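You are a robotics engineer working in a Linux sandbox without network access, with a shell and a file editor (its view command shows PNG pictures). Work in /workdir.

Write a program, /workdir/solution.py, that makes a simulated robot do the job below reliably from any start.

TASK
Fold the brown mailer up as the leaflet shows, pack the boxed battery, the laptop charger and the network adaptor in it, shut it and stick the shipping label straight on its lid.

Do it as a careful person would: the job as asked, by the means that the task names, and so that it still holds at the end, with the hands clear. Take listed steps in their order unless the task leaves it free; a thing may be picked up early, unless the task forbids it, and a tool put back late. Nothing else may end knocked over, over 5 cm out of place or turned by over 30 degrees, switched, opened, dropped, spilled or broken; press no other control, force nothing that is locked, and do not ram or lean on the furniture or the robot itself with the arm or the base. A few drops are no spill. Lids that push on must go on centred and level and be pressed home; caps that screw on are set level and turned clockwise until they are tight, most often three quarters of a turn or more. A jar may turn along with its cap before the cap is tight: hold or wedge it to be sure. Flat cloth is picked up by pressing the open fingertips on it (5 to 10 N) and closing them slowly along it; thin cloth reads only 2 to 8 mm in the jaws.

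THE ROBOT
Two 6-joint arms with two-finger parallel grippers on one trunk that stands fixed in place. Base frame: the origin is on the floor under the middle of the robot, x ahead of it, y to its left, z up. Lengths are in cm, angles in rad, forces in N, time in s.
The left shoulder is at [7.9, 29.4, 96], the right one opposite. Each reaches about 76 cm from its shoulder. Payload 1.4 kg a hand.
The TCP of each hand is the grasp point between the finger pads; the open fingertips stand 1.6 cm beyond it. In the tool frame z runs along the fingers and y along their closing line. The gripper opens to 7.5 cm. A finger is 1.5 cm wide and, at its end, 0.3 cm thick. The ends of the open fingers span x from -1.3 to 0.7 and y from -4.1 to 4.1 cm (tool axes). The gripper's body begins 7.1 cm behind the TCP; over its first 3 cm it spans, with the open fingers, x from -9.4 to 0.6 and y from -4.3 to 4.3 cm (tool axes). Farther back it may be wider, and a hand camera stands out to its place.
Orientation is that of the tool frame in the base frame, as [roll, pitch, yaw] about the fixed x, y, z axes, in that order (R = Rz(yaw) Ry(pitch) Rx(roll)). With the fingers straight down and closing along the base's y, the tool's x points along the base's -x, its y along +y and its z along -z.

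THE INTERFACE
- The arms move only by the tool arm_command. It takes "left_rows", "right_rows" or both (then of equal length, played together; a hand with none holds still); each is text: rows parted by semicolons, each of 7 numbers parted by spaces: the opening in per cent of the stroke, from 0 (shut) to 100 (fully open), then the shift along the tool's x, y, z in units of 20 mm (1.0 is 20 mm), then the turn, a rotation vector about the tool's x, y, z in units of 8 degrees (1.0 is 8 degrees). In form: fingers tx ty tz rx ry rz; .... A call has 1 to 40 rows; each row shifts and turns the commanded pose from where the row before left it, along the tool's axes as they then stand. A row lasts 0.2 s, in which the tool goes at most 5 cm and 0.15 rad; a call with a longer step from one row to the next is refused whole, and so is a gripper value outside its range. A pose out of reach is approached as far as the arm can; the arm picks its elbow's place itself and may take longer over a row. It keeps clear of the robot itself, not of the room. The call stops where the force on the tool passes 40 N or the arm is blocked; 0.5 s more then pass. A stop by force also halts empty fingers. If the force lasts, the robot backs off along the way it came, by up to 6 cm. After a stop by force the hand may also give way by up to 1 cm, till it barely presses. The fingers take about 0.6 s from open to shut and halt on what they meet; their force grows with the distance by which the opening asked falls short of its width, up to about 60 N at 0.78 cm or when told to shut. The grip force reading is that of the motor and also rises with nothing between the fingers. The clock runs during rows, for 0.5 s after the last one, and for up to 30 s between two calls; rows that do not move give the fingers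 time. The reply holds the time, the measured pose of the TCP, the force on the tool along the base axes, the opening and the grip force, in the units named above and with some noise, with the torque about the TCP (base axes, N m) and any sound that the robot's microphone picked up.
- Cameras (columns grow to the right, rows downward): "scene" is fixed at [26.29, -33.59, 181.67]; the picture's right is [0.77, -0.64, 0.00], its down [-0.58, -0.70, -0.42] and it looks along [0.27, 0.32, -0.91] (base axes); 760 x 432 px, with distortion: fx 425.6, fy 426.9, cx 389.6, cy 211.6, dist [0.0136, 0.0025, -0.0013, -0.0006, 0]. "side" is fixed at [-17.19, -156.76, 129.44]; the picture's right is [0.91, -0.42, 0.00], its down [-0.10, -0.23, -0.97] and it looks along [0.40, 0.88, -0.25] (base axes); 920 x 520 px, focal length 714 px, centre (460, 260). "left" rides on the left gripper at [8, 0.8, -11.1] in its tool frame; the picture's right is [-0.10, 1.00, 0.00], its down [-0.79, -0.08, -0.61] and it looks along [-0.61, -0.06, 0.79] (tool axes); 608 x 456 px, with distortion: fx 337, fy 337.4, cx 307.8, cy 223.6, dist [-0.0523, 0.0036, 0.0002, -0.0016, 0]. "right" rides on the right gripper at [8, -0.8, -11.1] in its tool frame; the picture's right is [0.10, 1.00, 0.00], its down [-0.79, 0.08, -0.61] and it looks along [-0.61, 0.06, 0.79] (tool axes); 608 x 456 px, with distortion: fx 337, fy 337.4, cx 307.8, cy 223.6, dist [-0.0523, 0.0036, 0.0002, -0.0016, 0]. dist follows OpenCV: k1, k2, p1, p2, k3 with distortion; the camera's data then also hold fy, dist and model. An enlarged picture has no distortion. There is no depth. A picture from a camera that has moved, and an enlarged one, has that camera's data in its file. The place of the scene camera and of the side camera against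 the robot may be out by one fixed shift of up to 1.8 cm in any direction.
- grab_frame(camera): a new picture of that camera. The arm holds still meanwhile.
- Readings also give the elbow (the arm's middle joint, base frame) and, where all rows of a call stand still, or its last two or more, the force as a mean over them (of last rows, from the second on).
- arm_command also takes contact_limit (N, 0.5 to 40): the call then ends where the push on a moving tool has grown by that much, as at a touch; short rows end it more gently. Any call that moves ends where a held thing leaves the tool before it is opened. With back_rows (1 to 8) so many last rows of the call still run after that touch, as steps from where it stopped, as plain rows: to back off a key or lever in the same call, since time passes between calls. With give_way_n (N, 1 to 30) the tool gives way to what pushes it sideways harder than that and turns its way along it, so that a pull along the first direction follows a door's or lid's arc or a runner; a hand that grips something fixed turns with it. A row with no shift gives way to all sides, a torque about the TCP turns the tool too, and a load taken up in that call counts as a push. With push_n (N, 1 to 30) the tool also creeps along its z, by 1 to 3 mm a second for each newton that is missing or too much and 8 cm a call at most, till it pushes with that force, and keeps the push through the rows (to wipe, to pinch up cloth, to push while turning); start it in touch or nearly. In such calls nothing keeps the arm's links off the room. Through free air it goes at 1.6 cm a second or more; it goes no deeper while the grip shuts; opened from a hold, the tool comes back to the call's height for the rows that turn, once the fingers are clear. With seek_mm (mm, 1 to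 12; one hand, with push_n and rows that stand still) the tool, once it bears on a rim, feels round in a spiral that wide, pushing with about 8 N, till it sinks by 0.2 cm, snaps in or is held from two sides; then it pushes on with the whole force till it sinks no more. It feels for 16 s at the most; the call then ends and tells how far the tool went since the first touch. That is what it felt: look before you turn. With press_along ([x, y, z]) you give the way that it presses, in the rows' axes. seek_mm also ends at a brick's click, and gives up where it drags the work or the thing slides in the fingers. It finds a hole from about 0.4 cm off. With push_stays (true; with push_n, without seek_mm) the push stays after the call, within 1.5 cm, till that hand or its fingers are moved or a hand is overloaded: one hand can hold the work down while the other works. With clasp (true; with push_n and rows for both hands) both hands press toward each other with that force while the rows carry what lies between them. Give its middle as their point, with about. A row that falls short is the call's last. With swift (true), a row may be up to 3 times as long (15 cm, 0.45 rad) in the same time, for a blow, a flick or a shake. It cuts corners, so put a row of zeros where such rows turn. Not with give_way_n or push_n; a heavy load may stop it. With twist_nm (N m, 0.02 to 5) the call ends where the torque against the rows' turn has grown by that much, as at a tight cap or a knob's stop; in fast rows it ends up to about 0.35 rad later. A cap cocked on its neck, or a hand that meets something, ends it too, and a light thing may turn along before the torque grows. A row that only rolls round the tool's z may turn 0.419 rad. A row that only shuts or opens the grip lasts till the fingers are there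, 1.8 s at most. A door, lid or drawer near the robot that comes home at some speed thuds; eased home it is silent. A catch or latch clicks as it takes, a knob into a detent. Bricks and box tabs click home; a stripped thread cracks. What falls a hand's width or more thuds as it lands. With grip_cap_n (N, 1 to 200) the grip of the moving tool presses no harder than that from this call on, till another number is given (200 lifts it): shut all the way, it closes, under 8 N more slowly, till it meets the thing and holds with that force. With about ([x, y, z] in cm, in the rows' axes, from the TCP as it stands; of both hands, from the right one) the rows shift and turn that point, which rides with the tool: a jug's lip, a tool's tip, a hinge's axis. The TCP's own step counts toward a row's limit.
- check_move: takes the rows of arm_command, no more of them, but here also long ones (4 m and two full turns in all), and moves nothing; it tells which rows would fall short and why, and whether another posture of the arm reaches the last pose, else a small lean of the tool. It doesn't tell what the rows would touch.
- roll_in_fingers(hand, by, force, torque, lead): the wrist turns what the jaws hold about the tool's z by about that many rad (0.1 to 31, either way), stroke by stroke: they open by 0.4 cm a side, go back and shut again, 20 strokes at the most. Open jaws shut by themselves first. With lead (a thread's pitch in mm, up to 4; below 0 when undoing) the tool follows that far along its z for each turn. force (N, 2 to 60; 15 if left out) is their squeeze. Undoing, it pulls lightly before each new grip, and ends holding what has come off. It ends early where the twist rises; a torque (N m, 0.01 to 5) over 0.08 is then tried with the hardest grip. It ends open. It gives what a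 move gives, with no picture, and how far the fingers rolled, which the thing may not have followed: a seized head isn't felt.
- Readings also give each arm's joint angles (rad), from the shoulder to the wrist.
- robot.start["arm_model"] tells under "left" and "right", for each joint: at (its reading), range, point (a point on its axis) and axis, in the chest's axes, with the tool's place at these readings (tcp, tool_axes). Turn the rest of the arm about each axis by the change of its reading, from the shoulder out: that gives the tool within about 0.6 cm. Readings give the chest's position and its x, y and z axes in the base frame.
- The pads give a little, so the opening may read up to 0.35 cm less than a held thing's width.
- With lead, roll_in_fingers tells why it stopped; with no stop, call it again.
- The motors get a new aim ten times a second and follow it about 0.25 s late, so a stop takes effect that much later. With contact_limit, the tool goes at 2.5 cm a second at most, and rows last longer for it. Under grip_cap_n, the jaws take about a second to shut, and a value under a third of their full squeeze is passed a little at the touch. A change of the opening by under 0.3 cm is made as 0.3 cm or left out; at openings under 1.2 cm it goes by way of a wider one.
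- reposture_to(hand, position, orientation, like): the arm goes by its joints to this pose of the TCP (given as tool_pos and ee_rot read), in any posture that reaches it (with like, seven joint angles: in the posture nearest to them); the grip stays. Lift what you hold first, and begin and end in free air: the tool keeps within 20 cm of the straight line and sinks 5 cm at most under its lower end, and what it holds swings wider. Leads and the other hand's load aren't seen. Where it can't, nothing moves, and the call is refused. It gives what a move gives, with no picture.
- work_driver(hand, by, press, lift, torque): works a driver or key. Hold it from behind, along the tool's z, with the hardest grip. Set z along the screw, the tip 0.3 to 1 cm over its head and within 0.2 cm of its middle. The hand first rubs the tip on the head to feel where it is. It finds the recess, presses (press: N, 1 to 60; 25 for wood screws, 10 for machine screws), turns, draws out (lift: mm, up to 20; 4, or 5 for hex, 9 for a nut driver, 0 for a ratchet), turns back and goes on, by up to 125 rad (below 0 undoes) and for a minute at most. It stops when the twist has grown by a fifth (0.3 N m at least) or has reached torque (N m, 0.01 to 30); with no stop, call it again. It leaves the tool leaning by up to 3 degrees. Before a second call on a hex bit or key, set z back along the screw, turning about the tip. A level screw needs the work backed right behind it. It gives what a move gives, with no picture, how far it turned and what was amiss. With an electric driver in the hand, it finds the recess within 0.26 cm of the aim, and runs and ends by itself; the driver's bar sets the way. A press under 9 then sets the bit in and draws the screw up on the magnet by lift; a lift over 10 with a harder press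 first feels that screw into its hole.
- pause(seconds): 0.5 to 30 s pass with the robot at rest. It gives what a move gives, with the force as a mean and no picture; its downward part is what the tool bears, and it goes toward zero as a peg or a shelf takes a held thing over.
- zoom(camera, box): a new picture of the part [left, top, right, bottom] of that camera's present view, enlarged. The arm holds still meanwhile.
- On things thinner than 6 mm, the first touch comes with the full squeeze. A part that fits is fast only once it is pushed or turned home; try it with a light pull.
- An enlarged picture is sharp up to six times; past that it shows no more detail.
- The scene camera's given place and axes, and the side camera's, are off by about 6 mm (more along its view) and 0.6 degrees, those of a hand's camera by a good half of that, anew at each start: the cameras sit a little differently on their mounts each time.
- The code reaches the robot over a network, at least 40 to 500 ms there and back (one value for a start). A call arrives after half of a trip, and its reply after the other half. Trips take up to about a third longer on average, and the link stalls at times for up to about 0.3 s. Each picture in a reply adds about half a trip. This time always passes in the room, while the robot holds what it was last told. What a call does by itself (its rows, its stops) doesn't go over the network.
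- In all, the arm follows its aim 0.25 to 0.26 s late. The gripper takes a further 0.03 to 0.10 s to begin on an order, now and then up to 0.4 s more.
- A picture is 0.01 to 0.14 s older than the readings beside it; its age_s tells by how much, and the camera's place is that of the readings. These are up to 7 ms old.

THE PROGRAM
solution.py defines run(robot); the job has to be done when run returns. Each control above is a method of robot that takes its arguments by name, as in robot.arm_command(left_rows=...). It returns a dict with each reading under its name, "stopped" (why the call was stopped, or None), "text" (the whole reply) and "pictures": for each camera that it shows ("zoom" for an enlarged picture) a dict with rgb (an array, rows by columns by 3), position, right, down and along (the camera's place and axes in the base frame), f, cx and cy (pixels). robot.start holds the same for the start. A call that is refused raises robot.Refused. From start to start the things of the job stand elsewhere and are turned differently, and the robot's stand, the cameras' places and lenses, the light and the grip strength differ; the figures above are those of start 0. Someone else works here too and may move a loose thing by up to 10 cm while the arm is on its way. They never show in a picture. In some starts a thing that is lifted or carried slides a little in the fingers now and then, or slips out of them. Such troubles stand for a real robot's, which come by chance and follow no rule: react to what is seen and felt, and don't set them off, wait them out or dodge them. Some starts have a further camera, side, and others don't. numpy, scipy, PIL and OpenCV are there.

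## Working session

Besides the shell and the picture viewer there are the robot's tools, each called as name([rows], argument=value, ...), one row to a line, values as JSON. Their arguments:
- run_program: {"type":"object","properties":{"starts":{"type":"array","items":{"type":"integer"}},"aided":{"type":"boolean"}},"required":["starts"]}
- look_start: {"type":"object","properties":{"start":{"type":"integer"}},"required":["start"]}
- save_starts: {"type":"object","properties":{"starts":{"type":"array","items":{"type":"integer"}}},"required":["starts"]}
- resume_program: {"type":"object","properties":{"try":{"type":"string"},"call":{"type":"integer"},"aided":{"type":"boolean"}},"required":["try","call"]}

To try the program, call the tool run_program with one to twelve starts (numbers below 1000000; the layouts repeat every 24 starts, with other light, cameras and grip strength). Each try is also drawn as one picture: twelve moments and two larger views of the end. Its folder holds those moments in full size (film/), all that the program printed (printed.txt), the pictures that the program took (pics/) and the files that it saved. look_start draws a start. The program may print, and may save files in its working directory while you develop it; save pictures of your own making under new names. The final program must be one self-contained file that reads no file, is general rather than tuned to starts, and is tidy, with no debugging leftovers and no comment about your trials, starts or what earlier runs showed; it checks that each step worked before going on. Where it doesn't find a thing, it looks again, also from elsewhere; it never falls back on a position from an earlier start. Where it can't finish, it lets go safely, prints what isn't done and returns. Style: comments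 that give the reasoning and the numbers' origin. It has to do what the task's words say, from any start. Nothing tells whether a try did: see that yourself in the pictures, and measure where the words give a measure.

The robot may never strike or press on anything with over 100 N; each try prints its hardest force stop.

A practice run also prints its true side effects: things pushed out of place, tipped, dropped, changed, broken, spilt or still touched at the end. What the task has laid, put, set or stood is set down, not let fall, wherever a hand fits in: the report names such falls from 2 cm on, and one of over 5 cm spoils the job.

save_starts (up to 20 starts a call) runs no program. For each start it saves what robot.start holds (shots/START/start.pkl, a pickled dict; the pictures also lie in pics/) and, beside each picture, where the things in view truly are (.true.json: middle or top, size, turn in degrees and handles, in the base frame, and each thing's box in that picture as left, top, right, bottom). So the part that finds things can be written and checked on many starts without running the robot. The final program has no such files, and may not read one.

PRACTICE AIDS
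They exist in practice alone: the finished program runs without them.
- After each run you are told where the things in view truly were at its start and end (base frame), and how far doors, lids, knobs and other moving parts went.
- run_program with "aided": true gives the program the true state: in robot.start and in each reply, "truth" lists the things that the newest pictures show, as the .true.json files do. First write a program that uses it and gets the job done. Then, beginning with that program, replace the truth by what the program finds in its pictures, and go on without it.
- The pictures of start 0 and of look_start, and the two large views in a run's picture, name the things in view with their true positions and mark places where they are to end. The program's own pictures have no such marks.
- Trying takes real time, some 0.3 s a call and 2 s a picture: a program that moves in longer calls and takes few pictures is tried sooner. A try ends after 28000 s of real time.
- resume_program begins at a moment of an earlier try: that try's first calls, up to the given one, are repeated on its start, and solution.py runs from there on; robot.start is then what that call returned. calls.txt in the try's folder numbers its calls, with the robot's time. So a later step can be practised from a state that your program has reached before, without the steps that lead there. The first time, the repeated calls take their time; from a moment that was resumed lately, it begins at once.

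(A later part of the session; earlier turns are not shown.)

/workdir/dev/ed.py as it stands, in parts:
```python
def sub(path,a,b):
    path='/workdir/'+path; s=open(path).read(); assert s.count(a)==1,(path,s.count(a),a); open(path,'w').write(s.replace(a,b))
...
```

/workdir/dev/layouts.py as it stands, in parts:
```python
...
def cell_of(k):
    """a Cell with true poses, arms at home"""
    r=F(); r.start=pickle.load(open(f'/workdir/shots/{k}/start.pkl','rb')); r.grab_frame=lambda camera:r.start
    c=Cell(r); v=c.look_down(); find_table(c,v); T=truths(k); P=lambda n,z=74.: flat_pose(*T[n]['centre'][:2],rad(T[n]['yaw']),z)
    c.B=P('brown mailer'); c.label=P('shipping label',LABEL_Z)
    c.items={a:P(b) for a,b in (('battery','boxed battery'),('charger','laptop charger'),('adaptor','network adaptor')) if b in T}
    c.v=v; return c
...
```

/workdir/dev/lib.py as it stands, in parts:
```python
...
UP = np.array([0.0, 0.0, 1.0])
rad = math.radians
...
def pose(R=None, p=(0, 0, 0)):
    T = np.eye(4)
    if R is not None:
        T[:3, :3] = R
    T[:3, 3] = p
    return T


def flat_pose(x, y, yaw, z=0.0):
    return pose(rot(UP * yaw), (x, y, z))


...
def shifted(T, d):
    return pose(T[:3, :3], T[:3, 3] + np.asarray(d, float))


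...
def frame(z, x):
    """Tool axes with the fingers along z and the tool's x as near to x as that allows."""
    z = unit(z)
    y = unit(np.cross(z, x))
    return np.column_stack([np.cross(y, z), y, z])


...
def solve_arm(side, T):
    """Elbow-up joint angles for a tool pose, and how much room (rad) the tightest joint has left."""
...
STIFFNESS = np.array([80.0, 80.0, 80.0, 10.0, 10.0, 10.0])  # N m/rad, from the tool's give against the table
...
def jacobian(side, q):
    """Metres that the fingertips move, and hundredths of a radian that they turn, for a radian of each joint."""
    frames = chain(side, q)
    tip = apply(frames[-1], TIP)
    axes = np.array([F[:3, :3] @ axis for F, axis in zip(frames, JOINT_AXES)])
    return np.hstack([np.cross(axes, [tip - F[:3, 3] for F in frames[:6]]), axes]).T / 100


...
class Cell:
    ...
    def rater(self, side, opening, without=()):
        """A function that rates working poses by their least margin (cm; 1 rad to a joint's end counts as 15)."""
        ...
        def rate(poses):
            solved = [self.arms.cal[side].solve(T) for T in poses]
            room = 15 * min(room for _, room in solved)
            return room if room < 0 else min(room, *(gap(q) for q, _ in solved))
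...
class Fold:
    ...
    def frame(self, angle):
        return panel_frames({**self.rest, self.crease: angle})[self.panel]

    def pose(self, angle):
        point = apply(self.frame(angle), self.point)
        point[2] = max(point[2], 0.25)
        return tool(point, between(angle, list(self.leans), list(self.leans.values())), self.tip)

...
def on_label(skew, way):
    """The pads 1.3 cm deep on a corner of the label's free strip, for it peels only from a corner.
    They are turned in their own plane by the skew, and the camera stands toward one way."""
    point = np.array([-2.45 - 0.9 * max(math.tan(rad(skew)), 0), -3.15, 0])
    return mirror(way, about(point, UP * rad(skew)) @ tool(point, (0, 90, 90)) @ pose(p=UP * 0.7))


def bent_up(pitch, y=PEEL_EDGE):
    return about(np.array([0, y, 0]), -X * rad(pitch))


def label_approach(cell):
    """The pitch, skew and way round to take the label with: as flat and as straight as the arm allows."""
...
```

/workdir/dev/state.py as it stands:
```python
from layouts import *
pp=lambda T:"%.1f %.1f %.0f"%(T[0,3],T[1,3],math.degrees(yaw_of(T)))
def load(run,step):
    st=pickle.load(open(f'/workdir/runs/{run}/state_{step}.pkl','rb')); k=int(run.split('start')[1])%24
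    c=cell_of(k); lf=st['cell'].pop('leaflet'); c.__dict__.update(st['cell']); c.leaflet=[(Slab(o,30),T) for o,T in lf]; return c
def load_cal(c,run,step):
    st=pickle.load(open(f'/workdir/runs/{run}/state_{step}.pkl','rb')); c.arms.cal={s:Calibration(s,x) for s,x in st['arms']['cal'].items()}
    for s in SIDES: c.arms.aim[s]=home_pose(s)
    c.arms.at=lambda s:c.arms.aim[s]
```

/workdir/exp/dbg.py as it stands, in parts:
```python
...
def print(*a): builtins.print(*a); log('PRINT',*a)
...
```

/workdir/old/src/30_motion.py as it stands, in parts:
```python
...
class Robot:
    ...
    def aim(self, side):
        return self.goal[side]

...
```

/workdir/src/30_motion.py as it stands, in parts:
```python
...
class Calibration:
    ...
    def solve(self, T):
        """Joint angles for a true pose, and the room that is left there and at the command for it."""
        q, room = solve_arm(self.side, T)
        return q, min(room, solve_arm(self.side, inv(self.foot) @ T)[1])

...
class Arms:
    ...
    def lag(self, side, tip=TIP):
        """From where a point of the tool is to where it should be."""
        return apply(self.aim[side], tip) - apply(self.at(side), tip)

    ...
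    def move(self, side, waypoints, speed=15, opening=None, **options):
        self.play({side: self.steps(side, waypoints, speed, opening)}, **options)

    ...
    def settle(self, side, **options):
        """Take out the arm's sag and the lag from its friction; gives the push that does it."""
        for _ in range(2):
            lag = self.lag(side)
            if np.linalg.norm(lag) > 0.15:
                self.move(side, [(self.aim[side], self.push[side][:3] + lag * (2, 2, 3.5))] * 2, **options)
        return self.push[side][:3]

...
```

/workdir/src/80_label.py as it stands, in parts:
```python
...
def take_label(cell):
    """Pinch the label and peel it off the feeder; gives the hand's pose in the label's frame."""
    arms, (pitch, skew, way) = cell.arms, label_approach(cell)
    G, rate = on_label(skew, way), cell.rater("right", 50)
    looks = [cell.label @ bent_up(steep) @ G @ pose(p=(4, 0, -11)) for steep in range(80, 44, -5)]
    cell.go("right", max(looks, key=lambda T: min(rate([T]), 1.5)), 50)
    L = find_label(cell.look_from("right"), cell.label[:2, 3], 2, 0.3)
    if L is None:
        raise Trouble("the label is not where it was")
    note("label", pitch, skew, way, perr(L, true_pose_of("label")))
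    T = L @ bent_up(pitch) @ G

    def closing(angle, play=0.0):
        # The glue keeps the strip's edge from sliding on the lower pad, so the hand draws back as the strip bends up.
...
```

```bash
cd /workdir; for s in 19 2 10 12 16; do echo == $s; sed -n '/== close/,$p' runs/144_start$s/log.txt | cut -c1-170 | head -16; done; cat > /tmp/t.py <<'E'
from state import *
for k in range(24):
    c=cell_of(k); rate=c.rater("right",50,["label","mailer"])
    p,s,w=label_approach(c); T=c.label@bent_up(p)@on_label(s,w)
    q,room=solve_arm('right',T)
    print(k,pp(c.label),'z%.1f'%c.label[2,3],p,s,w,'%.1f'%rate([T,T@pose(p=-UP*3),shifted(T,UP*6)]),np.round(q,2),'%.2f'%room)
E
dev/py /tmp/t.py
```

```text
== 19
== close n877 t1888 p157 cpu89 37.5 0.1 -91 
   again the right hand can't reach its work
  see 878 
   on lid [ 4.7  4.  40. ] 0.02
   again the right hand can't reach its work
  see 881 
   on lid [ 5.  4. 36.] 0.02
   again the right hand can't reach its work
  see 884 
   on lid [  4.   5. -44.] 0.02
   again the right hand can't reach its work
  see 887 
   on lid [  4.7   4.7 -44. ] 0.02
  label [40.  22.3  7.5] 17.0 0 [7.5 7.6]
FAIL label Trouble('could not take the label')
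== 2
== close n755 t1626 p151 cpu66 36.5 0.4 -86 
   label 15 5 right -0.7 0.7 0.9
     shut [-2.5 -2.3  1.9] 0.0
     lift 8 6 -7.4
  held [0. 0. 0. 0. 0. 0.] [0, 0] [32.7 26.   6.1] yaw 10.6 0
   again the label is not in the hand
  see 778 
   on lid [ 5.2  3.7 36. ] 0.02
   label 15 5 right -0.7 0.7 0.9
     shut [-2.3 -2.5  4.4] 0.0
     lift 8 6 -10.5
  held [0. 0. 0. 0. 0. 0.] [0, 0] [32.9 25.9  6.3] yaw 10.6 0
   again the label is not in the hand
  see 802 
   on lid [ 5.2  4.1 40. ] 0.02
   label 15 5 right -0.7 0.7 0.9
== 10
== close n776 t1960 p137 cpu76 37.3 0.0 -89 
   label 15 5 right 0.1 0.0 -0.5
     shut [-2.4 -3.2 -0.1] 0.0
     lift 8 6 -2.3
  held [  0.6   0.3   0.1 -10.7   4.3  -1.2] [62, 32] [ 0.8 -0.2 -0.3] yaw -2.3 35
    laid r [-1.5 -3.   8.6] lag [0.1 0.5 0.7] F [ 0. -0. -5.] w0.00
  see 806 
   on lid [-0.8 -0.4 -4.6] 0.82
  see 819 
   on lid [-0.2 -0.3  1. ] 0.91
  label [ 1.6 -0.5  7.4] 1.0 3 [7.2 7.6]
== label n821 t2087 p144 cpu78 37.2 0.0 -89 
== 12
== close n870 t1892 p175 cpu91 39.5 -0.3 -89 
   label 15 5 right 0.0 -0.3 -0.5
     shut [-2.9 -2.4  0. ] 0.0
     lift 8 6 -0.5
     lift 14 6 -5.5
  held [ 0.7  0.1  0.1 -8.7  4.5  0.5] [73, 33] [ 0.8 -0.1 -0.2] yaw -2.6 36
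    laid r [-2.2 -2.5  7.9] lag [0.1 0.6 0.6] F [ 1.  0. -6.] w0.00
  see 900 
   on lid [-0.5 -0.7  1.3] 0.89
  see 913 
   on lid [-0.5 -0.7  1.3] 0.90
  label [ 1.4 -0.3  7.4] 1.0 3 [7.2 7.6]
== label n915 t2002 p182 cpu94 39.7 -0.3 -88 
== 16
== close n893 t2007 p157 cpu97 35.2 -5.0 -82 
   label 15 5 left 0.4 -0.0 -0.4
     shut [ 2.7 -2.5  0.2] 0.0
     lift 8 6 -0.6
     lift 14 6 -2.0
  held [-0.3  0.4 -0.1 -8.4 -5.4  0.8] [74, 33] [-0.5  0.1 -0.4] yaw 2.2 35
    laid r [ 4.6 -2.6  8.2] lag [-0.1  0.5  0.6] F [ 1. -1. -5.] w0.00
  see 921 
   on lid [ 0.  -0.3  1. ] 0.91
  see 934 
   on lid [ 0.  -0.3  0.7] 0.86
  label [ 1.3 -0.5  7.4] 0.0 2 [7.2 7.6]
== label n936 t2112 p164 cpu100 35.0 -5.1 -82 
0 69.7 -26.9 -128 z81.5 15 5 right 4.9 [ 0.37  1.27  1.15 -0.41  0.9  -1.21] 0.64
1 55.2 -39.1 -70 z81.5 15 5 right 2.9 [-0.37  0.8   2.48 -1.34 -0.78 -1.81] 0.19
2 64.8 -32.1 -76 z81.5 15 5 right 4.1 [-0.05  0.89  2.16 -1.2  -0.37 -1.65] 0.33
3 46.8 -37.3 -77 z81.5 35 5 right 2.0 [-0.26  0.28  2.76 -0.77 -0.48 -1.88] 0.18
4 58.4 -30.0 -102 z81.5 15 5 right 2.7 [ 0.28  0.86  2.29 -1.3   0.38 -1.44] 0.24
5 54.9 -39.8 -96 z81.5 20 5 right 2.3 [-0.08  0.72  2.52 -1.33 -0.06 -1.56] 0.21
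6 63.5 -37.6 -79 z81.5 15 5 right 3.9 [-0.17  0.88  2.19 -1.22 -0.43 -1.67] 0.32
7 67.7 -26.7 -126 z81.5 15 5 right 4.9 [ 0.38  1.18  1.35 -0.54  0.88 -1.22] 0.66
8 52.6 -27.8 -69 z81.5 25 5 right 2.1 [ 0.01  0.58  2.65 -1.18 -0.4  -1.73] 0.33
9 53.8 -37.0 -91 z81.5 25 5 right 3.6 [-0.04  0.61  2.57 -1.17 -0.11 -1.58] 0.36
10 62.1 -24.1 -93 z81.5 15 5 right 4.0 [ 0.33  0.9   2.15 -1.2   0.28 -1.47] 0.33
11 43.4 -39.2 -81 z81.5 40 5 right 1.7 [-0.31  0.13  2.81 -0.59 -0.43 -1.89] 0.17
12 66.3 -35.6 -115 z81.5 15 5 right 4.9 [ 0.18  1.01  1.81 -0.95  0.5  -1.4 ] 0.59
13 54.6 -45.1 -94 z81.5 20 5 right 3.0 [-0.28  0.72  2.5  -1.29 -0.28 -1.64] 0.25
14 56.2 -30.5 -108 z81.5 15 5 right 3.0 [ 0.32  0.85  2.32 -1.29  0.53 -1.39] 0.24
15 45.5 -30.5 -97 z81.5 35 5 right 2.8 [ 0.3   0.31  2.75 -0.86  0.25 -1.33] 0.30
16 43.2 -46.2 -65 z81.5 15 5 left 4.2 [-0.95  0.78  2.17 -0.6  -1.2   0.8 ] 0.34
17 44.6 -29.2 -65 z81.5 35 5 right 1.4 [-0.08  0.22  2.87 -0.81 -0.5  -1.9 ] 0.16
18 35.1 -38.5 -115 z81.5 45 5 right 1.8 [ 0.16 -0.1   2.92 -0.41  0.33 -1.14] 0.14
19 59.6 -40.6 -73 z81.5 15 5 right 3.9 [-0.34  0.84  2.31 -1.23 -0.69 -1.77] 0.29
20 56.0 -42.2 -63 z81.5 15 -5 right 2.3 [-0.44  0.82  2.42 -1.29 -0.79 -1.87] 0.19
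21 69.8 -31.0 -102 z81.5 15 5 right 4.9 [ 0.19  1.03  1.76 -0.95  0.29 -1.47] 0.59
22 47.5 -42.2 -56 z81.5 15 5 left 4.4 [-0.79  0.84  2.03 -0.52 -1.19  0.81] 0.34
23 37.4 -45.7 -94 z81.5 45 5 right 1.5 [-0.51 -0.05  2.87 -0.38 -0.39 -1.9 ] 0.16
```

```bash
cd /workdir; sed -n 756,772p runs/144_start2/calls.txt | cut -c1-200; grep -n "settle" src/*; cat exp/l3.py | head -30; cat > /tmp/t.py <<'E'
from state import *
np.set_printoptions(precision=2,suppress=True,linewidth=200)
for k in range(24):
    c=cell_of(k); rate=c.rater("right",50); c.items={}; c.B=None; rate=c.rater("right",50)
    p,s,w=label_approach(c); G=on_label(s,w); T=c.label@bent_up(p)@G
    J=jacobian('right',solve_arm('right',T)[0])[:3]; C=100*J/STIFFNESS@J.T
    print(k,[round(rate([c.label @ bent_up(steep) @ G @ pose(p=(4, 0, -11))]),1) for steep in range(80,44,-5)],np.diag(C),np.linalg.eigvalsh(C))
T=pose(frame([0,0,-1],[-1,0,0]),(40,-20,76)); J=jacobian('right',solve_arm('right',T)[0])[:3]; print(100*J/STIFFNESS@J.T)
E
dev/py /tmp/t.py
```

```text
756 1630.6 s arm_command
757 1631.8 s pause
758 1631.9 s grab_frame
759 1641.2 s arm_command
760 1643.2 s arm_command
761 1644.3 s arm_command
762 1645.3 s arm_command
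763 1646.8 s arm_command
764 1647.6 s arm_command
765 1649.5 s arm_command
766 1651.1 s arm_command
767 1653.8 s arm_command
768 1661.6 s arm_command
769 1662.6 s arm_command
770 1662.8 s zoom
771 1667.6 s arm_command
772 1668.7 s pause
src/30_motion.py:181:    def settle(self, side, **options):
src/53_items.py:136:    push = arms.settle(side)
src/56_place.py:130:        level_push = {s: arms.settle(s) * (1, 1, 0) for s in SIDES}
src/65_pack.py:63:    push = arms.settle(side, carrying=True) * (1, 1, 0)
src/65_pack.py:70:    push = arms.settle(side, carrying=True) * (1, 1, 0) if arms.lag(side)[2] > -1.2 else push
src/80_label.py:59:    push = np.clip(arms.settle("right"), -4, 4)
src/80_label.py:99:    push = arms.settle("right")
src/80_label.py:104:    push = arms.settle("right")
def lab():
    t=TR['shipping label']; return 'y%.0f t%.0f %s'%(t['yaw'],t['tilt'],np.array(t['foot_top_z'])-81.5)
def felt6(arms,side):
    q=solve_arm(side,arms.reading(side))[0]; tq=(solve_arm(side,arms.cmd[side])[0]-q)*STIFFNESS
    return np.linalg.solve(jacobian(side,q).T,tq)
def grip_at(x,skew,depth=1.35,way='right'):
    point=np.array([x,-3.15,0]); return mirror(way,about(point,UP*rad(skew))@tool(point,(0,90,90))@pose(p=UP*(depth-.65)))
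def trial(c,x,skew,pitch,marks,way='right',cap=200,depth=1.35,pics=0):
    """marks: (skew,pitch,roll,force)"""
    arms=c.arms; rate=c.rater('right',50)
    looks=[c.label@bent_up(s)@grip_at(x,5)@pose(p=(4,0,-11)) for s in range(80,44,-5)]
    c.go('right',max(looks,key=lambda T:min(rate([T]),1.5)),50)
    L=c.label=find_label(c.look_from('right'),c.label[:2,3],3); first=L@bent_up(pitch)@grip_at(x,skew,depth,way); push=None
    def closing(a,play=0.): return (first@pose(p=UP*STRIP*(1-math.cos(rad(a)))),push,2*(STRIP*math.sin(rad(a))+play)/STROKE)
    around,_,op=closing(pitch,.9); c.go('right',around@pose(p=-UP*3),op,margin=1.5,speed=10); push=np.clip(arms.settle('right'),-4,4)
    arms.move('right',[(around,push)]*2,5); arms.move('right',[closing(a) for a in range(pitch,19,-10)]+[(first,push)],4); arms.set_opening('right',0,5,grip_cap_n=cap)
    def show(tag):
        w=felt6(arms,'right'); P=inv(L)@arms.at('right'); r=rotvec(P[:3,:3]@(inv(L)@arms.aim['right'])[:3,:3].T)
        if pics: c.robot.zoom(camera='right',box=[170,130,430,325])
        else: c.robot.grab_frame(camera='right')
        log('  ',tag,apply(P,TIP),'rot',np.degrees(r).round(),'F',(w[:3]@L[:3,:3]).round(),'M',(w[3:]@L[:3,:3]).round(),arms.width('right'),lab())
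        if TR['shipping label']['foot_top_z'][0]>82.2: raise Trouble('free')
    log('pinch',x,skew,pitch,depth); show('shut')
    for sk,p,roll,f in marks:
        T=L@about(np.array([x,0,0]),Y*rad(roll))@bent_up(p)@grip_at(x,sk,depth,way); F=L[:3,:3]@np.array(f,float)
        arms.move('right',[(T,push+F)]*3,4); show((sk,p,roll,f))
    arms.move('right',[(first,push),(first,push),(first,push,op),(first,push),first@pose(p=-UP*6)],5)
def lifts(sk,p,roll=0,fs=(5,10)): return [(sk,p,roll,(0,0,f)) for f in fs]
def d_lab(c):
    exec(open_text)
0 [np.float64(-34.3), np.float64(-25.1), np.float64(-16.4), np.float64(-8.1), np.float64(-0.4), np.float64(6.8), np.float64(12.1), np.float64(14.2)] [0.26 0.69 0.84] [0.16 0.71 0.92]
1 [np.float64(-1.6), np.float64(-2.1), np.float64(-2.5), np.float64(-2.9), np.float64(-3.2), np.float64(-3.5), np.float64(-3.8), np.float64(-4.0)] [0.2  0.62 0.84] [0.07 0.61 0.99]
2 [np.float64(-11.2), np.float64(-0.3), np.float64(2.5), np.float64(2.4), np.float64(2.3), np.float64(2.3), np.float64(2.3), np.float64(2.4)] [0.19 0.74 1.15] [0.05 0.74 1.29]
3 [np.float64(0.4), np.float64(-0.1), np.float64(-0.5), np.float64(-1.0), np.float64(-1.4), np.float64(-1.8), np.float64(-2.2), np.float64(-2.6)] [0.43 0.55 0.71] [0.04 0.53 1.12]
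4 [np.float64(4.1), np.float64(7.3), np.float64(10.1), np.float64(11.3), np.float64(11.4), np.float64(11.4), np.float64(11.4), np.float64(11.3)] [0.22 0.64 0.87] [0.07 0.64 1.02]
5 [np.float64(5.0), np.float64(5.8), np.float64(5.8), np.float64(5.7), np.float64(5.7), np.float64(5.6), np.float64(5.6), np.float64(5.7)] [0.27 0.61 0.96] [0.06 0.63 1.15]
6 [np.float64(-8.9), np.float64(1.7), np.float64(1.7), np.float64(1.5), np.float64(1.4), np.float64(1.4), np.float64(1.4), np.float64(1.5)] [0.19 0.73 1.12] [0.05 0.73 1.26]
7 [np.float64(-26.4), np.float64(-17.3), np.float64(-8.6), np.float64(-0.4), np.float64(7.2), np.float64(11.1), np.float64(13.7), np.float64(14.4)] [0.26 0.68 0.8 ] [0.15 0.69 0.9 ]
8 [np.float64(2.0), np.float64(1.7), np.float64(1.4), np.float64(1.2), np.float64(0.9), np.float64(0.7), np.float64(0.6), np.float64(0.5)] [0.33 0.58 0.87] [0.05 0.59 1.13]
9 [np.float64(5.3), np.float64(5.2), np.float64(5.1), np.float64(5.0), np.float64(5.0), np.float64(4.9), np.float64(4.9), np.float64(4.9)] [0.32 0.6  0.91] [0.05 0.61 1.17]
10 [np.float64(-2.2), np.float64(5.4), np.float64(8.8), np.float64(10.3), np.float64(10.3), np.float64(10.3), np.float64(10.3), np.float64(10.2)] [0.19 0.72 0.99] [0.06 0.7  1.14]
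11 [np.float64(0.4), np.float64(-0.1), np.float64(-0.6), np.float64(-1.1), np.float64(-1.7), np.float64(-2.2), np.float64(-2.8), np.float64(-3.4)] [0.49 0.53 0.64] [0.03 0.51 1.13]
12 [np.float64(-17.1), np.float64(-6.1), np.float64(4.3), np.float64(9.7), np.float64(12.8), np.float64(13.5), np.float64(13.4), np.float64(13.2)] [0.26 0.69 0.97] [0.08 0.73 1.11]
13 [np.float64(3.5), np.float64(3.4), np.float64(3.2), np.float64(3.1), np.float64(3.0), np.float64(2.9), np.float64(2.9), np.float64(2.9)] [0.27 0.62 0.99] [0.05 0.64 1.18]
14 [np.float64(5.2), np.float64(8.0), np.float64(10.5), np.float64(13.0), np.float64(13.3), np.float64(13.3), np.float64(12.7), np.float64(10.7)] [0.24 0.6  0.76] [0.08 0.6  0.91]
15 [np.float64(7.8), np.float64(9.6), np.float64(9.7), np.float64(9.9), np.float64(10.0), np.float64(8.4), np.float64(6.3), np.float64(4.4)] [0.41 0.53 0.63] [0.04 0.52 1.01]
16 [np.float64(7.0), np.float64(8.2), np.float64(9.4), np.float64(10.5), np.float64(11.3), np.float64(9.9), np.float64(8.5), np.float64(7.1)] [0.16 0.5  0.4 ] [0.12 0.41 0.52]
17 [np.float64(0.1), np.float64(-0.4), np.float64(-1.0), np.float64(-1.5), np.float64(-2.1), np.float64(-2.6), np.float64(-3.2), np.float64(-3.8)] [0.47 0.49 0.66] [0.04 0.51 1.08]
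18 [np.float64(7.9), np.float64(9.2), np.float64(7.5), np.float64(5.9), np.float64(4.2), np.float64(2.7), np.float64(1.3), np.float64(-0.2)] [0.58 0.4  0.44] [0.02 0.44 0.95]
19 [np.float64(-0.9), np.float64(-1.2), np.float64(-1.5), np.float64(-1.8), np.float64(-2.0), np.float64(-2.2), np.float64(-2.3), np.float64(-2.4)] [0.2  0.68 0.96] [0.06 0.67 1.11]
20 [np.float64(-3.2), np.float64(-3.6), np.float64(-4.0), np.float64(-4.4), np.float64(-4.7), np.float64(-4.9), np.float64(-5.1), np.float64(-5.2)] [0.19 0.65 0.86] [0.07 0.62 1.  ]
21 [np.float64(-27.6), np.float64(-15.4), np.float64(-3.7), np.float64(7.2), np.float64(10.8), np.float64(10.8), np.float64(10.7), np.float64(10.6)] [0.2  0.8  1.14] [0.06 0.8  1.28]
22 [np.float64(6.3), np.float64(7.6), np.float64(8.8), np.float64(10.0), np.float64(11.0), np.float64(11.6), np.float64(10.1), np.float64(8.7)] [0.2  0.48 0.43] [0.14 0.45 0.52]
23 [np.float64(0.3), np.float64(-0.2), np.float64(-0.8), np.float64(-1.5), np.float64(-2.2), np.float64(-3.0), np.float64(-3.8), np.float64(-4.8)] [0.52 0.54 0.57] [0.02 0.48 1.13]
[[0.9  0.1  0.05]
 [0.1  0.53 0.04]
 [0.05 0.04 0.19]]
```

```bash
cd /workdir; cat > /tmp/e.py <<'E'
from ed import *
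p='src/30_motion.py'
sub(p,'''            lag = self.lag(side)
            if np.linalg.norm(lag) > 0.15:
                self.move(side, [(self.aim[side], self.push[side][:3] + lag * (2, 2, 3.5))] * 2, **options)
''','''            lag, J = self.lag(side), jacobian(side, solve_arm(side, self.aim[side])[0])[:3]
            give = 100 * J / STIFFNESS @ J.T + 0.1 * np.eye(3)  # cm/N, with a floor that keeps the push small
            if np.linalg.norm(lag) > 0.15:
                self.move(side, [(self.aim[side], self.push[side][:3] + np.linalg.solve(give, lag))] * 2, **options)
''')
p='src/80_label.py'
sub(p,'''    looks = [cell.label @ bent_up(steep) @ G @ pose(p=(4, 0, -11)) for steep in range(80, 44, -5)]
''','''    # The nearer the arm's posture is to that of the pinch, the more of its errors cancel.
    looks = [cell.label @ flat_pose(0, 0, rad(turn)) @ bent_up(steep) @ G @ pose(p=(4, 0, -11))
             for turn in (0, -10, -20, -30) for steep in range(80, 44, -5)]
''')
sub(p,'push = np.clip(arms.settle("right"), -4, 4)','push = arms.settle("right")')
E
cd dev; PYTHONPATH=. python3 /tmp/e.py; cd ..; python3 build.py exp/dbg.py exp/trk.py exp/a.py; cat > /tmp/t.py <<'E'
from state import *
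for k in range(24):
    c=cell_of(k); c.items={}; c.B=None; rate=c.rater("right",50)
    p,s,w=label_approach(c); G=on_label(s,w)
    o=[(turn,steep,min(1.5,rate([c.label@flat_pose(0,0,rad(turn)) @ bent_up(steep) @ G @ pose(p=(4, 0, -11))]))) for turn in (0,-10,-20,-30) for steep in range(80,44,-5)]
    print(k,'%d %d %.1f;'%max(o,key=lambda x:x[2]),end=' ')
E
dev/py /tmp/t.py; echo; for s in 17 18; do echo == $s; cut -c1-150 runs/144_start$s/log.txt | head -48; done
```

```text
0 0 55 1.5; 1 -20 80 1.5; 2 0 70 1.5; 3 -10 80 1.5; 4 0 80 1.5; 5 0 80 1.5; 6 0 75 1.5; 7 0 60 1.5; 8 0 80 1.5; 9 0 80 1.5; 10 0 75 1.5; 11 -10 80 1.5; 12 0 70 1.5; 13 0 80 1.5; 14 0 80 1.5; 15 0 80 1.5; 16 0 80 1.5; 17 -10 80 1.5; 18 0 80 1.5; 19 -10 75 1.5; 20 -20 80 1.5; 21 0 65 1.5; 22 0 80 1.5; 23 -10 80 1.5; 
== 17
  edge 26.0 b 0.4 -0.2 2.0; a -0.6 -0.1 5.8; c -0.1 0.4 0.1; -0.6 0.0 0.5
== ready n61 t108 p22 cpu5 46.8 9.9 -132 
   place 46.8 9.9 -132 -> 40.5 17.5 -68 2.5
   aside adaptor 35.4 -16.5 61
   pick adaptor 1 est -0.2 -0.1 0.0 true -0.1 -0.2 0.8
    grip adaptor r [28.6  9.   0.6] lag [-0.6  0.2  0.1] F [ 0. -0. -0.] w2.54
   place 46.8 9.9 -132 -> 40.5 17.5 -68 2.5
   aside charger 40.8 36.8 157
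   pick charger 1 est -0.2 0.0 -0.0 true -0.4 0.5 0.1
    grip charger l [ 16.9 -23.    0.6] lag [-0.   0.1  0.1] F [ 0. -0.  0.] w4.38
   place 46.8 9.9 -132 -> 40.5 17.5 -68 2.5
   aside battery 57.0 40.7 101
   place 46.8 9.9 -132 -> 40.5 17.5 -68 2.5
   aside battery 51.7 40.0 95
   pick battery 1 est -0.1 0.0 0.3 true -0.2 0.5 0.1
    grip battery l [ 26.4 -16.2   0.6] lag [0.  0.1 0.1] F [ 0. -0. -0.] w5.57
   place 46.8 9.9 -132 -> 40.5 17.5 -68 2.5
   slide 24 24 3.1
    down l [13.  12.6  0.2] lag [-0.1 -0.1 -0.1] F [-0.  1. -6.] w0.00
    down r [13.  12.4 -0.1] lag [-0.1  0.1  0.2] F [ 0.  0. -5.] w0.00
    slid l [12.7 13.4  0. ] lag [ 0.2 -0.8  0.1] F [ 4.  0. -3.] w0.00
    slid r [11.7 12.3  0.4] lag [ 1.2  0.3 -0.3] F [-3.  3. -5.] w0.00
  see 137 moved 5.6 1.7 -17.1 
   place 44.1 12.9 -85 -> 40.5 17.5 -68 2.5
   slide 10 10 3.2
    down l [12.8 12.7  0.1] lag [ 0.1 -0.1 -0. ] F [-0.  0. -6.] w0.00
    down r [12.4 12.5 -0.1] lag [0.5 0.  0.2] F [-0.  1. -5.] w0.00
    slid l [12.7 13.7  0. ] lag [ 0.2 -1.1  0.1] F [ 4. -3. -2.] w0.00
    slid r [11.7 12.2  0.4] lag [ 1.2  0.3 -0.3] F [-3.  4. -5.] w0.00
  see 151 moved 4.0 1.9 -14.5 
   place 43.7 14.5 -83 -> 40.5 17.5 -68 2.5
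   slide 8 8 3.1
    down l [12.9 12.6  0.1] lag [-0. -0.  0.] F [-0.  0. -6.] w0.00
    down r [12.6 12.5 -0.1] lag [0.3 0.  0.2] F [ 0.  1. -5.] w0.00
    slid l [12.8 13.5  0. ] lag [ 0.1 -0.9  0.1] F [ 3. -3. -2.] w0.00
    slid r [11.8 12.3  0.4] lag [ 1.1  0.2 -0.3] F [-3.  3. -5.] w0.00
  see 165 moved 2.5 2.0 -11.8 
   place 43.3 15.9 -80 -> 40.5 17.5 -68 2.5
   slide 6 6 3.1
    down l [12.9 12.6  0.1] lag [ 0. -0.  0.] F [-0.  0. -6.] w0.00
    down r [12.6 12.7  0. ] lag [ 0.3 -0.1  0.1] F [-0.  1. -5.] w0.00
    slid l [12.8 13.4  0. ] lag [ 0.1 -0.8  0.1] F [ 3. -4. -3.] w0.00
    slid r [11.2 12.4  0.4] lag [ 1.7  0.1 -0.3] F [-2.  2. -5.] w0.00
  see 179 moved 1.6 1.9 -9.9 
   place 42.8 16.7 -78 -> 40.5 17.5 -68 2.5
   slide 5 5 3.1
    down l [12.8 12.6  0.1] lag [ 0.1 -0.1  0. ] F [-0.  0. -6.] w0.00
    down r [12.5 12.5 -0. ] lag [0.4 0.  0.1] F [ 0.  1. -5.] w0.00
== 18
  edge 20.0 c -0.1 0.3 -1.2; b 0.5 -0.2 0.3; a 0.1 -0.1 -2.0; 0.0 -0.1 -1.2
== ready n79 t132 p32 cpu8 46.0 -20.8 -16 
   place 46.0 -20.8 -16 -> 40.5 0.0 -103 2.9
   aside charger 29.6 10.8 157
   pick charger 1 est -0.0 -0.1 0.4 true 0.8 0.2 0.6
    grip charger l [23.3 26.3  0.8] lag [ 0.3  0.1 -0.1] F [-0.  0. -0.] w4.38
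   place 46.0 -20.8 -16 -> 40.5 0.0 -103 2.9
   aside battery 40.9 25.9 168
   pick battery 1 est 0.4 -0.0 0.1 true 0.4 0.0 -0.1
    grip battery l [18.6 43.8  0.6] lag [-0.4 -0.1  0.1] F [ 0.  0. -0.] w5.57
   place 46.0 -20.8 -16 -> 40.5 0.0 -103 2.9
   slide 39 39 1.8
    down l [12.9 12.8 -0.1] lag [ 0.  -0.2  0.2] F [ 0. -0. -5.] w0.00
    down r [13.1 12.7  0.2] lag [-0.2 -0.2 -0.1] F [ 1.  0. -6.] w0.00
    slid l [13.6 12.8 -0.1] lag [-0.7 -0.3  0.2] F [ 1.  3. -3.] w0.00
    slid r [13.2 12.1 -0.1] lag [-0.3  0.5  0.2] F [-3.  4. -4.] w0.00
  see 135 moved 20.4 -7.3 66.3 
   place 28.8 -18.2 -37 -> 40.5 0.0 -103 2.9
   aside adaptor 27.5 -36.7 93
   place 28.8 -18.2 -37 -> 40.5 0.0 -103 2.9
   slide 31 31 3.0
  see 160 
   place 28.9 -18.2 -37 -> 40.5 0.0 -103 2.9
   slide 31 31 3.0
  see 166 
   place 28.9 -18.2 -37 -> 40.5 0.0 -103 2.9
   slide 31 31 3.0
  see 172 
   place 28.9 -18.2 -37 -> 40.5 0.0 -103 2.9
   slide 31 31 3.0
  see 178 
   place 28.9 -18.2 -37 -> 40.5 0.0 -103 2.9
   slide 31 31 2.9
  see 184 
   place 28.9 -18.2 -37 -> 40.5 0.0 -103 2.9
   slide 31 31 2.9
  see 190 
   place 28.9 -18.2 -37 -> 40.5 0.0 -103 2.9
   slide 31 31 2.9
  see 196 
   place 28.9 -18.2 -37 -> 40.5 0.0 -103 2.9
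   slide 31 31 2.9
  see 202 
   place 28.9 -18.2 -37 -> 40.5 0.0 -103 2.9
   slide 31 31 2.9
  see 208 
   place 28.9 -18.3 -37 -> 40.5 0.0 -103 2.9
   slide 31 31 2.9
```

View /workdir/runs/144_start17/film.png

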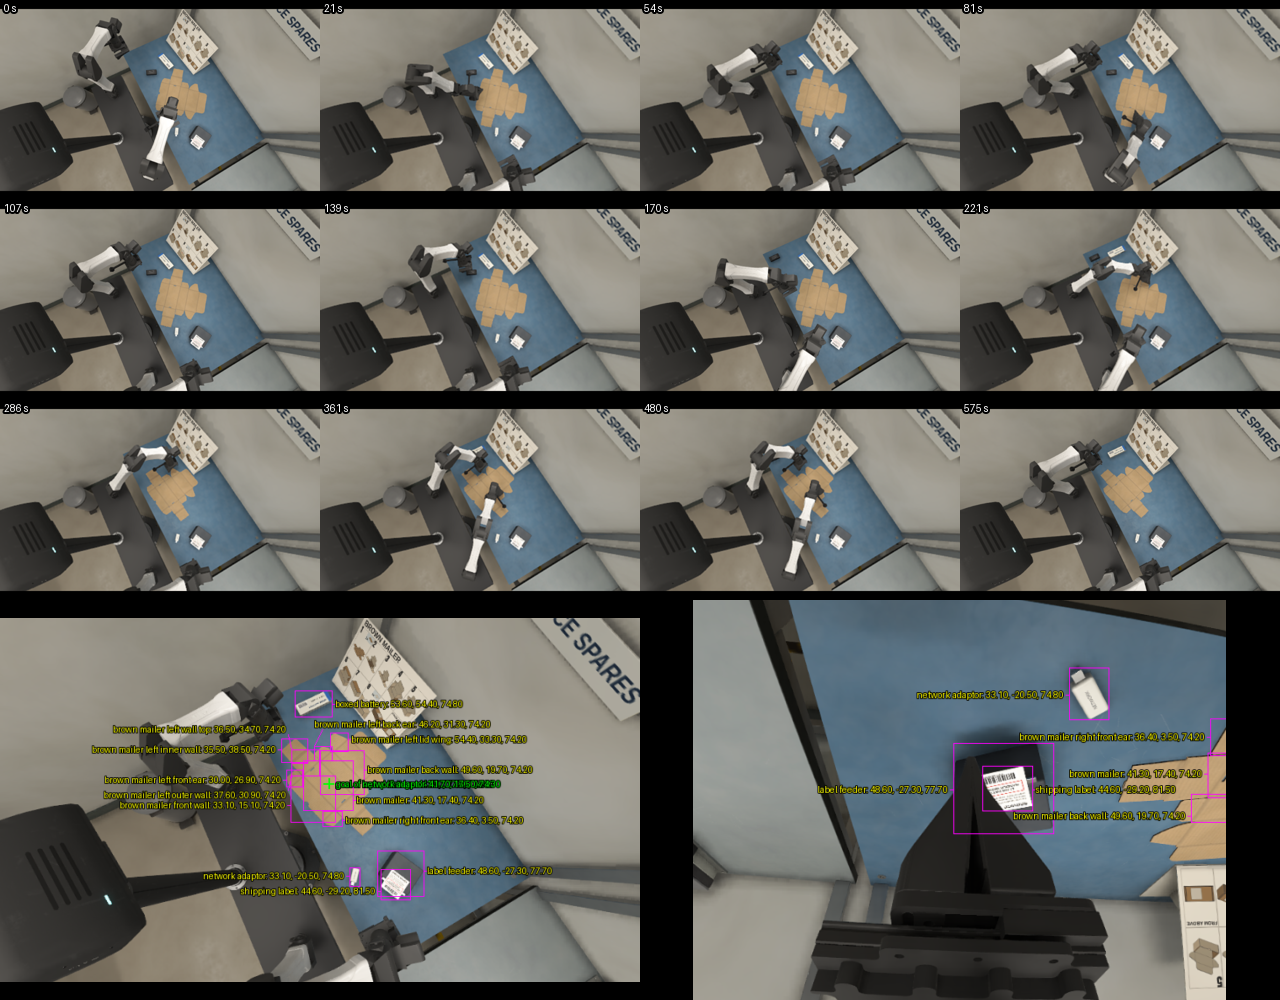

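View /workdir/runs/144_start18/film.png

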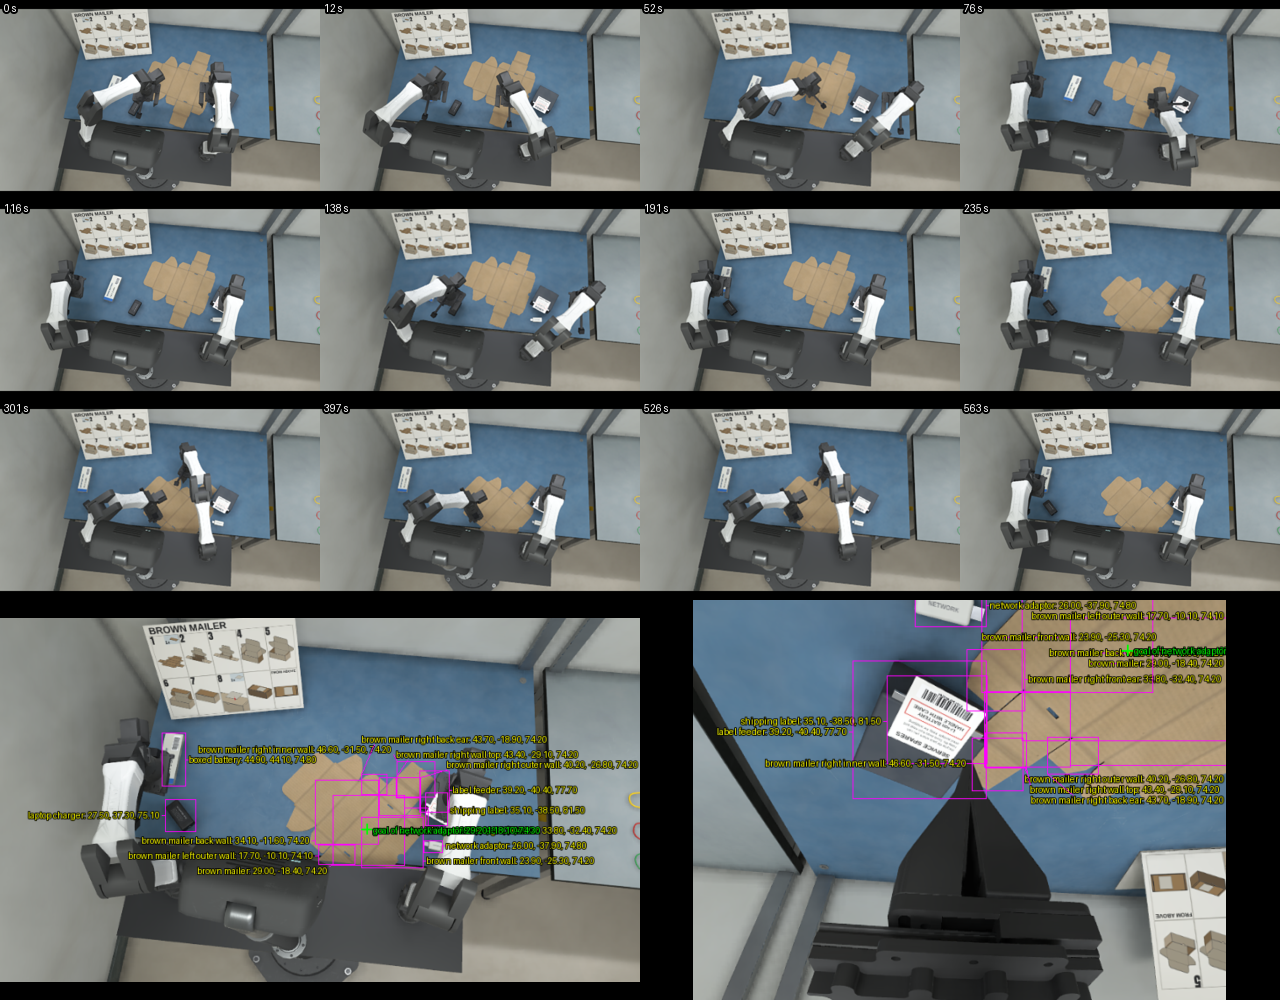

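```bash
cd /workdir; cat src/53_items.py; for s in 12 15 19; do echo == $s; grep -E "slide|slid |moved|place" runs/144_start$s/log.txt | cut -c1-120 | uniq | head -14; done
```

```text
# ---------------------------------------------------------------------------
# Handling the battery, the charger and the adaptor
# ---------------------------------------------------------------------------
GRIP_FORCE = 20  # enough for their weight, and gentle on the battery's carton
# The hand's camera sees the whole of an item from here (given in the frame of the grasp).
OVER_GRASP = pose(p=(4, 0, -12))
# Across the item's middle, with the fingertips 0.7 cm above its underside; a slight lean costs least.
GRASPS = [(flat_pose(0, 0, turn) @ tool((0, 0, 0.7), (-lean, 0, 90)), abs(lean - 15) * 0.02)
          for lean in range(-10, 41, 10) for turn in (0, math.pi)]


class Floor:
    """How far each point of the table lies from some parts and balls, seen from above."""

    def __init__(self, cell, parts, balls=()):
        self.table, free = cell.table, np.ones((280, 280), np.uint8)
        for slab, T in parts:
            cv2.fillConvexPoly(free, cv2.convexHull(self.pixels(apply(T, slab.corners))), 0)
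        for ball in balls:
            cv2.circle(free, self.pixels(ball).tolist(), math.ceil(2 * ball[3]), 0, -1)
        self.map = cv2.distanceTransform(free, cv2.DIST_L2, 5) / 2

    @staticmethod
    def pixels(points):
        return np.int32(np.clip(np.round((points[..., :2] + (0, 70)) * 2), 0, 279))

    def gap(self, points):
        u, v = self.pixels(points).T
        return float(self.map[v, u].min())

    def inside(self, points):
        """How far points lie from the table's edge."""
        x0, x1, y0, y1 = self.table
        return min((points[..., :2] - (x0, y0)).min(), ((x1, y1) - points[..., :2]).min())


def rim_of(parts):
    return np.vstack([apply(T, slab.rim) for slab, T in parts])


def other_items(cell, name):
    return [part for other, T in cell.items.items() if other != name for part in item_parts(other, T)]


def same_way_round(T, like):
    return T if T[:3, 0] @ like[:3, 0] > 0 else T @ flat_pose(0, 0, math.pi)


def locate(cell, name):
    """Look for an item where it was, and else all over the table."""
    if name in cell.items:
        last = cell.items.pop(name)
        view = cell.look_down(square_round(last, 22))
        mask_known(cell, view)
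        T = find_item(view, name, last[:2, 3], 13)
        if T is not None:
            cell.items[name] = same_way_round(T, last)
            return
    if cell.pinching:
        unpinch(cell)
    look_for(cell, lambda: name in cell.items, lambda view: survey(cell, view, [name]))
    if name not in cell.items:
        raise Trouble("the %s is nowhere to be seen" % name)


def wide_enough(name):
    return min(100, (ITEM_SIZES[name][1] + 2.4) / STROKE)


def pick_options(cell, name, T):
    """(margin, side, grasp) for the ways in which an item that lies at T can be picked up."""
    options = []
    for side in SIDES:
        rate = cell.rater(side, wide_enough(name), [name])
        for G, cost in GRASPS:
            margin = rate([T @ G, shifted(T @ G, UP * 3), T @ G @ OVER_GRASP])
            if margin > 0.6:
                options.append((min(margin, 2.5) - cost, side, G))
    return sorted(options, key=lambda option: -option[0])


def ease_of_picking(cell, name, T):
    return max([option[0] for option in pick_options(cell, name, T)], default=0)


def trailing(cell, side, point, way, turn):
    """Shut fingertips at a point, on their way over the table. As far as the reach allows they trail the wrist,
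    which is 25.6 cm from them: ahead of it they would dig in."""
    out = (point - apply(cell.arms.cal[side].foot, SHOULDER[side])) * (1, 1, 0)
    wrist = out + 8 * way
    back = (out - wrist * min(1, 46.5 / np.linalg.norm(wrist))) / 25.6
    down = math.sqrt(max(1 - back @ back, 0.2))
    return tool(point, frame(back - UP * down, -out) @ rot(UP * rad(turn)))


def nudge(cell, name):
    """Push an item that can't be grasped where it lies a little way toward a place where it can."""
    T, (length, width, _) = cell.items[name], ITEM_SIZES[name]
    floor, best = Floor(cell, cell.fixtures() + mailer_parts(cell.B, cell.angles)), (0.3, None)
    for heading in np.radians(np.arange(0, 360, 30)):
        way = rot(UP * heading) @ X
        behind = 1 / max(abs(way[0]) / length * 2, abs(way[1]) / width * 2)
        after = T @ pose(p=way * 6)
        rim = rim_of(item_parts(name, after))
        if floor.inside(rim) < 2 or floor.gap(rim) < 1:
            continue
        points = apply(T, [UP * 0.6 - way * (behind + 2.5), UP * 0.6 + way * (6 - behind)])
        nearer = min(np.linalg.norm((T[:3, 3] - s)[:2]) for s in SHOULDER.values()) \
            - min(np.linalg.norm((after[:3, 3] - s)[:2]) for s in SHOULDER.values())
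        worth = 0.1 * nearer + ease_of_picking(cell, name, after)
        for side, turn in itertools.product(SIDES, (0, 90, -90)):
            poses = [trailing(cell, side, point, T[:3, :3] @ way / 2, turn) for point in points]
            margin = cell.rater(side, 0, [name])([shifted(poses[0], UP * 4), *poses])
            if margin > 0.5 and min(margin, 1.5) + worth > best[0]:
                best = (min(margin, 1.5) + worth, side, poses)
    if best[1] is None:
        raise Trouble("the %s is out of reach" % name)
    _, side, (start, end) = best
    cell.go(side, shifted(start, UP * 4), 0)
    cell.arms.move(side, [start, end, end, blend(end, start, 0.4), shifted(blend(end, start, 0.4), UP * 4)], 5)
    cell.go_home(side)


def pick_up(cell, name, side, G):
    """Grasp and lift an item, after a last look from close by."""
    arms, last = cell.arms, cell.items[name]
    cell.go(side, last @ G @ OVER_GRASP, wide_enough(name))
    T = find_item(cell.look_from(side), name, last[:2, 3], 4)
    if T is None or np.linalg.norm(same_way_round(T, last) - last) > 2.5:
        raise Trouble("the %s is not where it was" % name)
    cell.items[name] = same_way_round(T, last)
    T = cell.items[name] @ G
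    arms.move(side, [T @ pose(p=-UP * 3)], 10)
    push = arms.settle(side)
    view = cell.look_from(side)
    audit_item(cell, "pick", [view], name, cell.items[name], refit_item([view], name, cell.items[name]))
    T = refit_item([view], name, cell.items[name]) @ G
    arms.move(side, [(T @ pose(p=-UP * 3), push)] * 2 + [(T, push)], 6)
    if arms.lag(side)[2] < -0.9:
        raise Trouble("a finger has come down on the %s" % name)
    arms.set_opening(side, 0, 7, grip_cap_n=GRIP_FORCE)
    say(Hand(cell, side), "grip " + name)
    if min(abs(arms.width(side) + 0.15 - size) for size in ITEM_SIZES[name][1:]) > 0.5:
        raise Trouble("the %s is not between the fingers" % name)
    cell.holding = side
    del cell.items[name]
    arms.move(side, [shifted(T, UP * 2.8)], 6, carrying=True)


def as_load(name, G):
    return placed(inv(G), np.column_stack([rim_of(item_parts(name, pose()))[::2],
                                           np.full(len(ITEM_SLABS[name].rim[::2]), ITEM_SIZES[name][2] / 2)]))


def let_go(cell, side, opening):
    cell.holding = None
    cell.arms.set_opening(side, opening)
    cell.arms.move(side, [shifted(cell.arms.aim[side], UP * 9)], 7)


def put_aside(cell, name, busy, B, suits=lambda spot: True):
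    """Move an item off the busy floor, to a handy place that stays so while the mailer is folded at B."""
    T, options = cell.items[name], pick_options(cell, name, cell.items[name])
    if not options:
        return nudge(cell, name)
    taken = Floor(cell, cell.fixtures() + other_items(cell, name))
    # The ends of the blank and the hands that fold them will need this much; behind the lid no hand can get at it.
    wanted, behind = Floor(cell, [(block(68, 32, 1), B)]), Floor(cell, [(block(36, 30, 1), B @ pose(p=Y * 15))])
    spots = []
    for x, y, yaw in itertools.product(np.arange(22, 61, 1.5), range(-58, 59, 2), np.radians((0, 45, 90, 135))):
        spot = flat_pose(x, y, yaw, TABLE_Z)
        rim = rim_of(item_parts(name, spot))
        room = min(busy.gap(rim), taken.gap(rim) - 1.5, busy.inside(rim) + 1)
        reach = np.hypot(x - 6, abs(y) - 30)
        if room > 1.9 and 22 < reach < 56:
            worth = min(room, 4) + min(wanted.gap(rim), 2) + 3 * min(behind.gap(rim), 2) - 0.15 * max(reach - 46, 0)
            spots.append((worth - 0.05 * np.linalg.norm(spot - T), spot))
    for _, spot in sorted(spots, key=lambda spot: -spot[0])[:600]:
        ways = ((side, G, goal) for (_, side, G), goal in itertools.product(options[:8], (spot, spot @ flat_pose(0, 0, math.pi)))
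                if cell.rater(side, wide_enough(name), [name])([goal @ G, shifted(goal @ G, UP * 9)]) > 1)
        # It has to be easy to pick up again.
        way = ease_of_picking(cell, name, spot) > 1.8 and suits(spot) and next(ways, None)
        if way:
            side, G, goal = way
            pick_up(cell, name, side, G)
            cell.go(side, shifted(goal @ G, UP * 2.8), margin=1.8, speed=14, load=as_load(name, G))
            cell.arms.move(side, [goal @ G] * 2, 5, carrying=True)
            let_go(cell, side, wide_enough(name))
            cell.items[name] = goal
            return cell.go_home(side)
    raise Trouble("there is no place for the %s" % name)
== 12
   place 51.9 8.6 109 -> 40.5 0.0 -89 3.0
   place 52.0 8.8 110 -> 40.5 0.0 -89 3.0
   slide 15 46 0.8
    slid l [-12.4  13.3   0. ] lag [-0.5 -0.7  0.1] F [ 0.  3. -4.] w0.00
    slid r [-13.1  11.9   0. ] lag [0.2 0.7 0.1] F [-1. -3. -3.] w0.00
  see 160 moved 1.7 1.8 -2.0 
   place 49.3 5.8 154 -> 40.5 0.0 -89 3.0
   slide 6 31 1.0
    slid l [-12.5  13.2   0.1] lag [-0.4 -0.7  0. ] F [ 1.  3. -4.] w0.00
    slid r [-12.9  11.6   0.2] lag [-0.   1.  -0.1] F [-2. -2. -3.] w0.00
  see 174 moved -2.0 0.7 -18.3 
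   place 49.2 5.5 156 -> 40.5 0.0 -89 3.0
   slide 10 28 1.3
    slid l [-12.9  14.4   0.1] lag [-0.  -1.8  0. ] F [ 0.  1. -2.] w0.00
== 15
   place 51.3 15.7 55 -> 42.0 5.0 -96 2.9
   place 51.1 16.1 55 -> 42.0 5.0 -96 2.9
   slide 26 52 2.7
    slid l [-13.   11.    0.6] lag [ 0.1  1.5 -0.5] F [-2. -2. -5.] w0.00
    slid r [-13.6  10.1   0. ] lag [0.7 2.4 0.1] F [ 4.  8. -9.] w0.00
  see 132 moved 11.3 2.2 45.9 
   place 55.3 1.2 33 -> 42.0 5.0 -96 2.9
   slide 8 45 1.6
    slid l [-12.8  11.6   0.5] lag [-0.1  0.9 -0.4] F [-2. -3. -5.] w0.00
    slid r [-13.6  11.7  -0.1] lag [0.7 0.8 0.2] F [ 3.  4. -5.] w0.00
   place 53.1 -2.7 13 -> 42.0 5.0 -96 2.9
   slide 17 38 2.8
    slid l [-13.4  12.4   0.3] lag [ 0.5  0.1 -0.2] F [ 4. -2. -4.] w0.00
    slid r [-14.7  13.5   0.3] lag [ 1.8 -1.  -0.2] F [ 0.  3. -4.] w0.00
== 19
   place 49.1 1.3 123 -> 40.5 -2.5 -89 2.8
   slide 20 35 1.4
    slid l [-15.    7.4  -0.3] lag [2.1 5.2 0.4] F [  6.  12. -13.] w0.00
    slid r [-12.6  12.5   0.2] lag [-0.3  0.1 -0.1] F [-4. -3. -6.] w0.00
  see 106 moved -1.1 0.2 -19.8 
   place 44.0 -0.4 179 -> 40.5 -2.5 -89 2.8
   slide 20 20 1.9
    slid l [13.3 12.  -0.2] lag [-0.4  0.6  0.3] F [ 2. -2. -4.] w0.00
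    slid r [11.8 14.3  0.3] lag [ 1.1 -1.8 -0.2] F [-0.  1. -1.] w0.00
  see 119 moved 0.4 -0.9 -26.1 
   place 39.6 -2.9 -115 -> 40.5 -2.5 -89 2.8
   slide 8 8 4.7
    slid l [13.2 12.6 -0.2] lag [-0.3 -0.1  0.3] F [ 3. -3. -3.] w0.00
    slid r [15.8  7.8 -0. ] lag [-2.9  4.7  0.1] F [ -6.   9. -10.] w0.00
```

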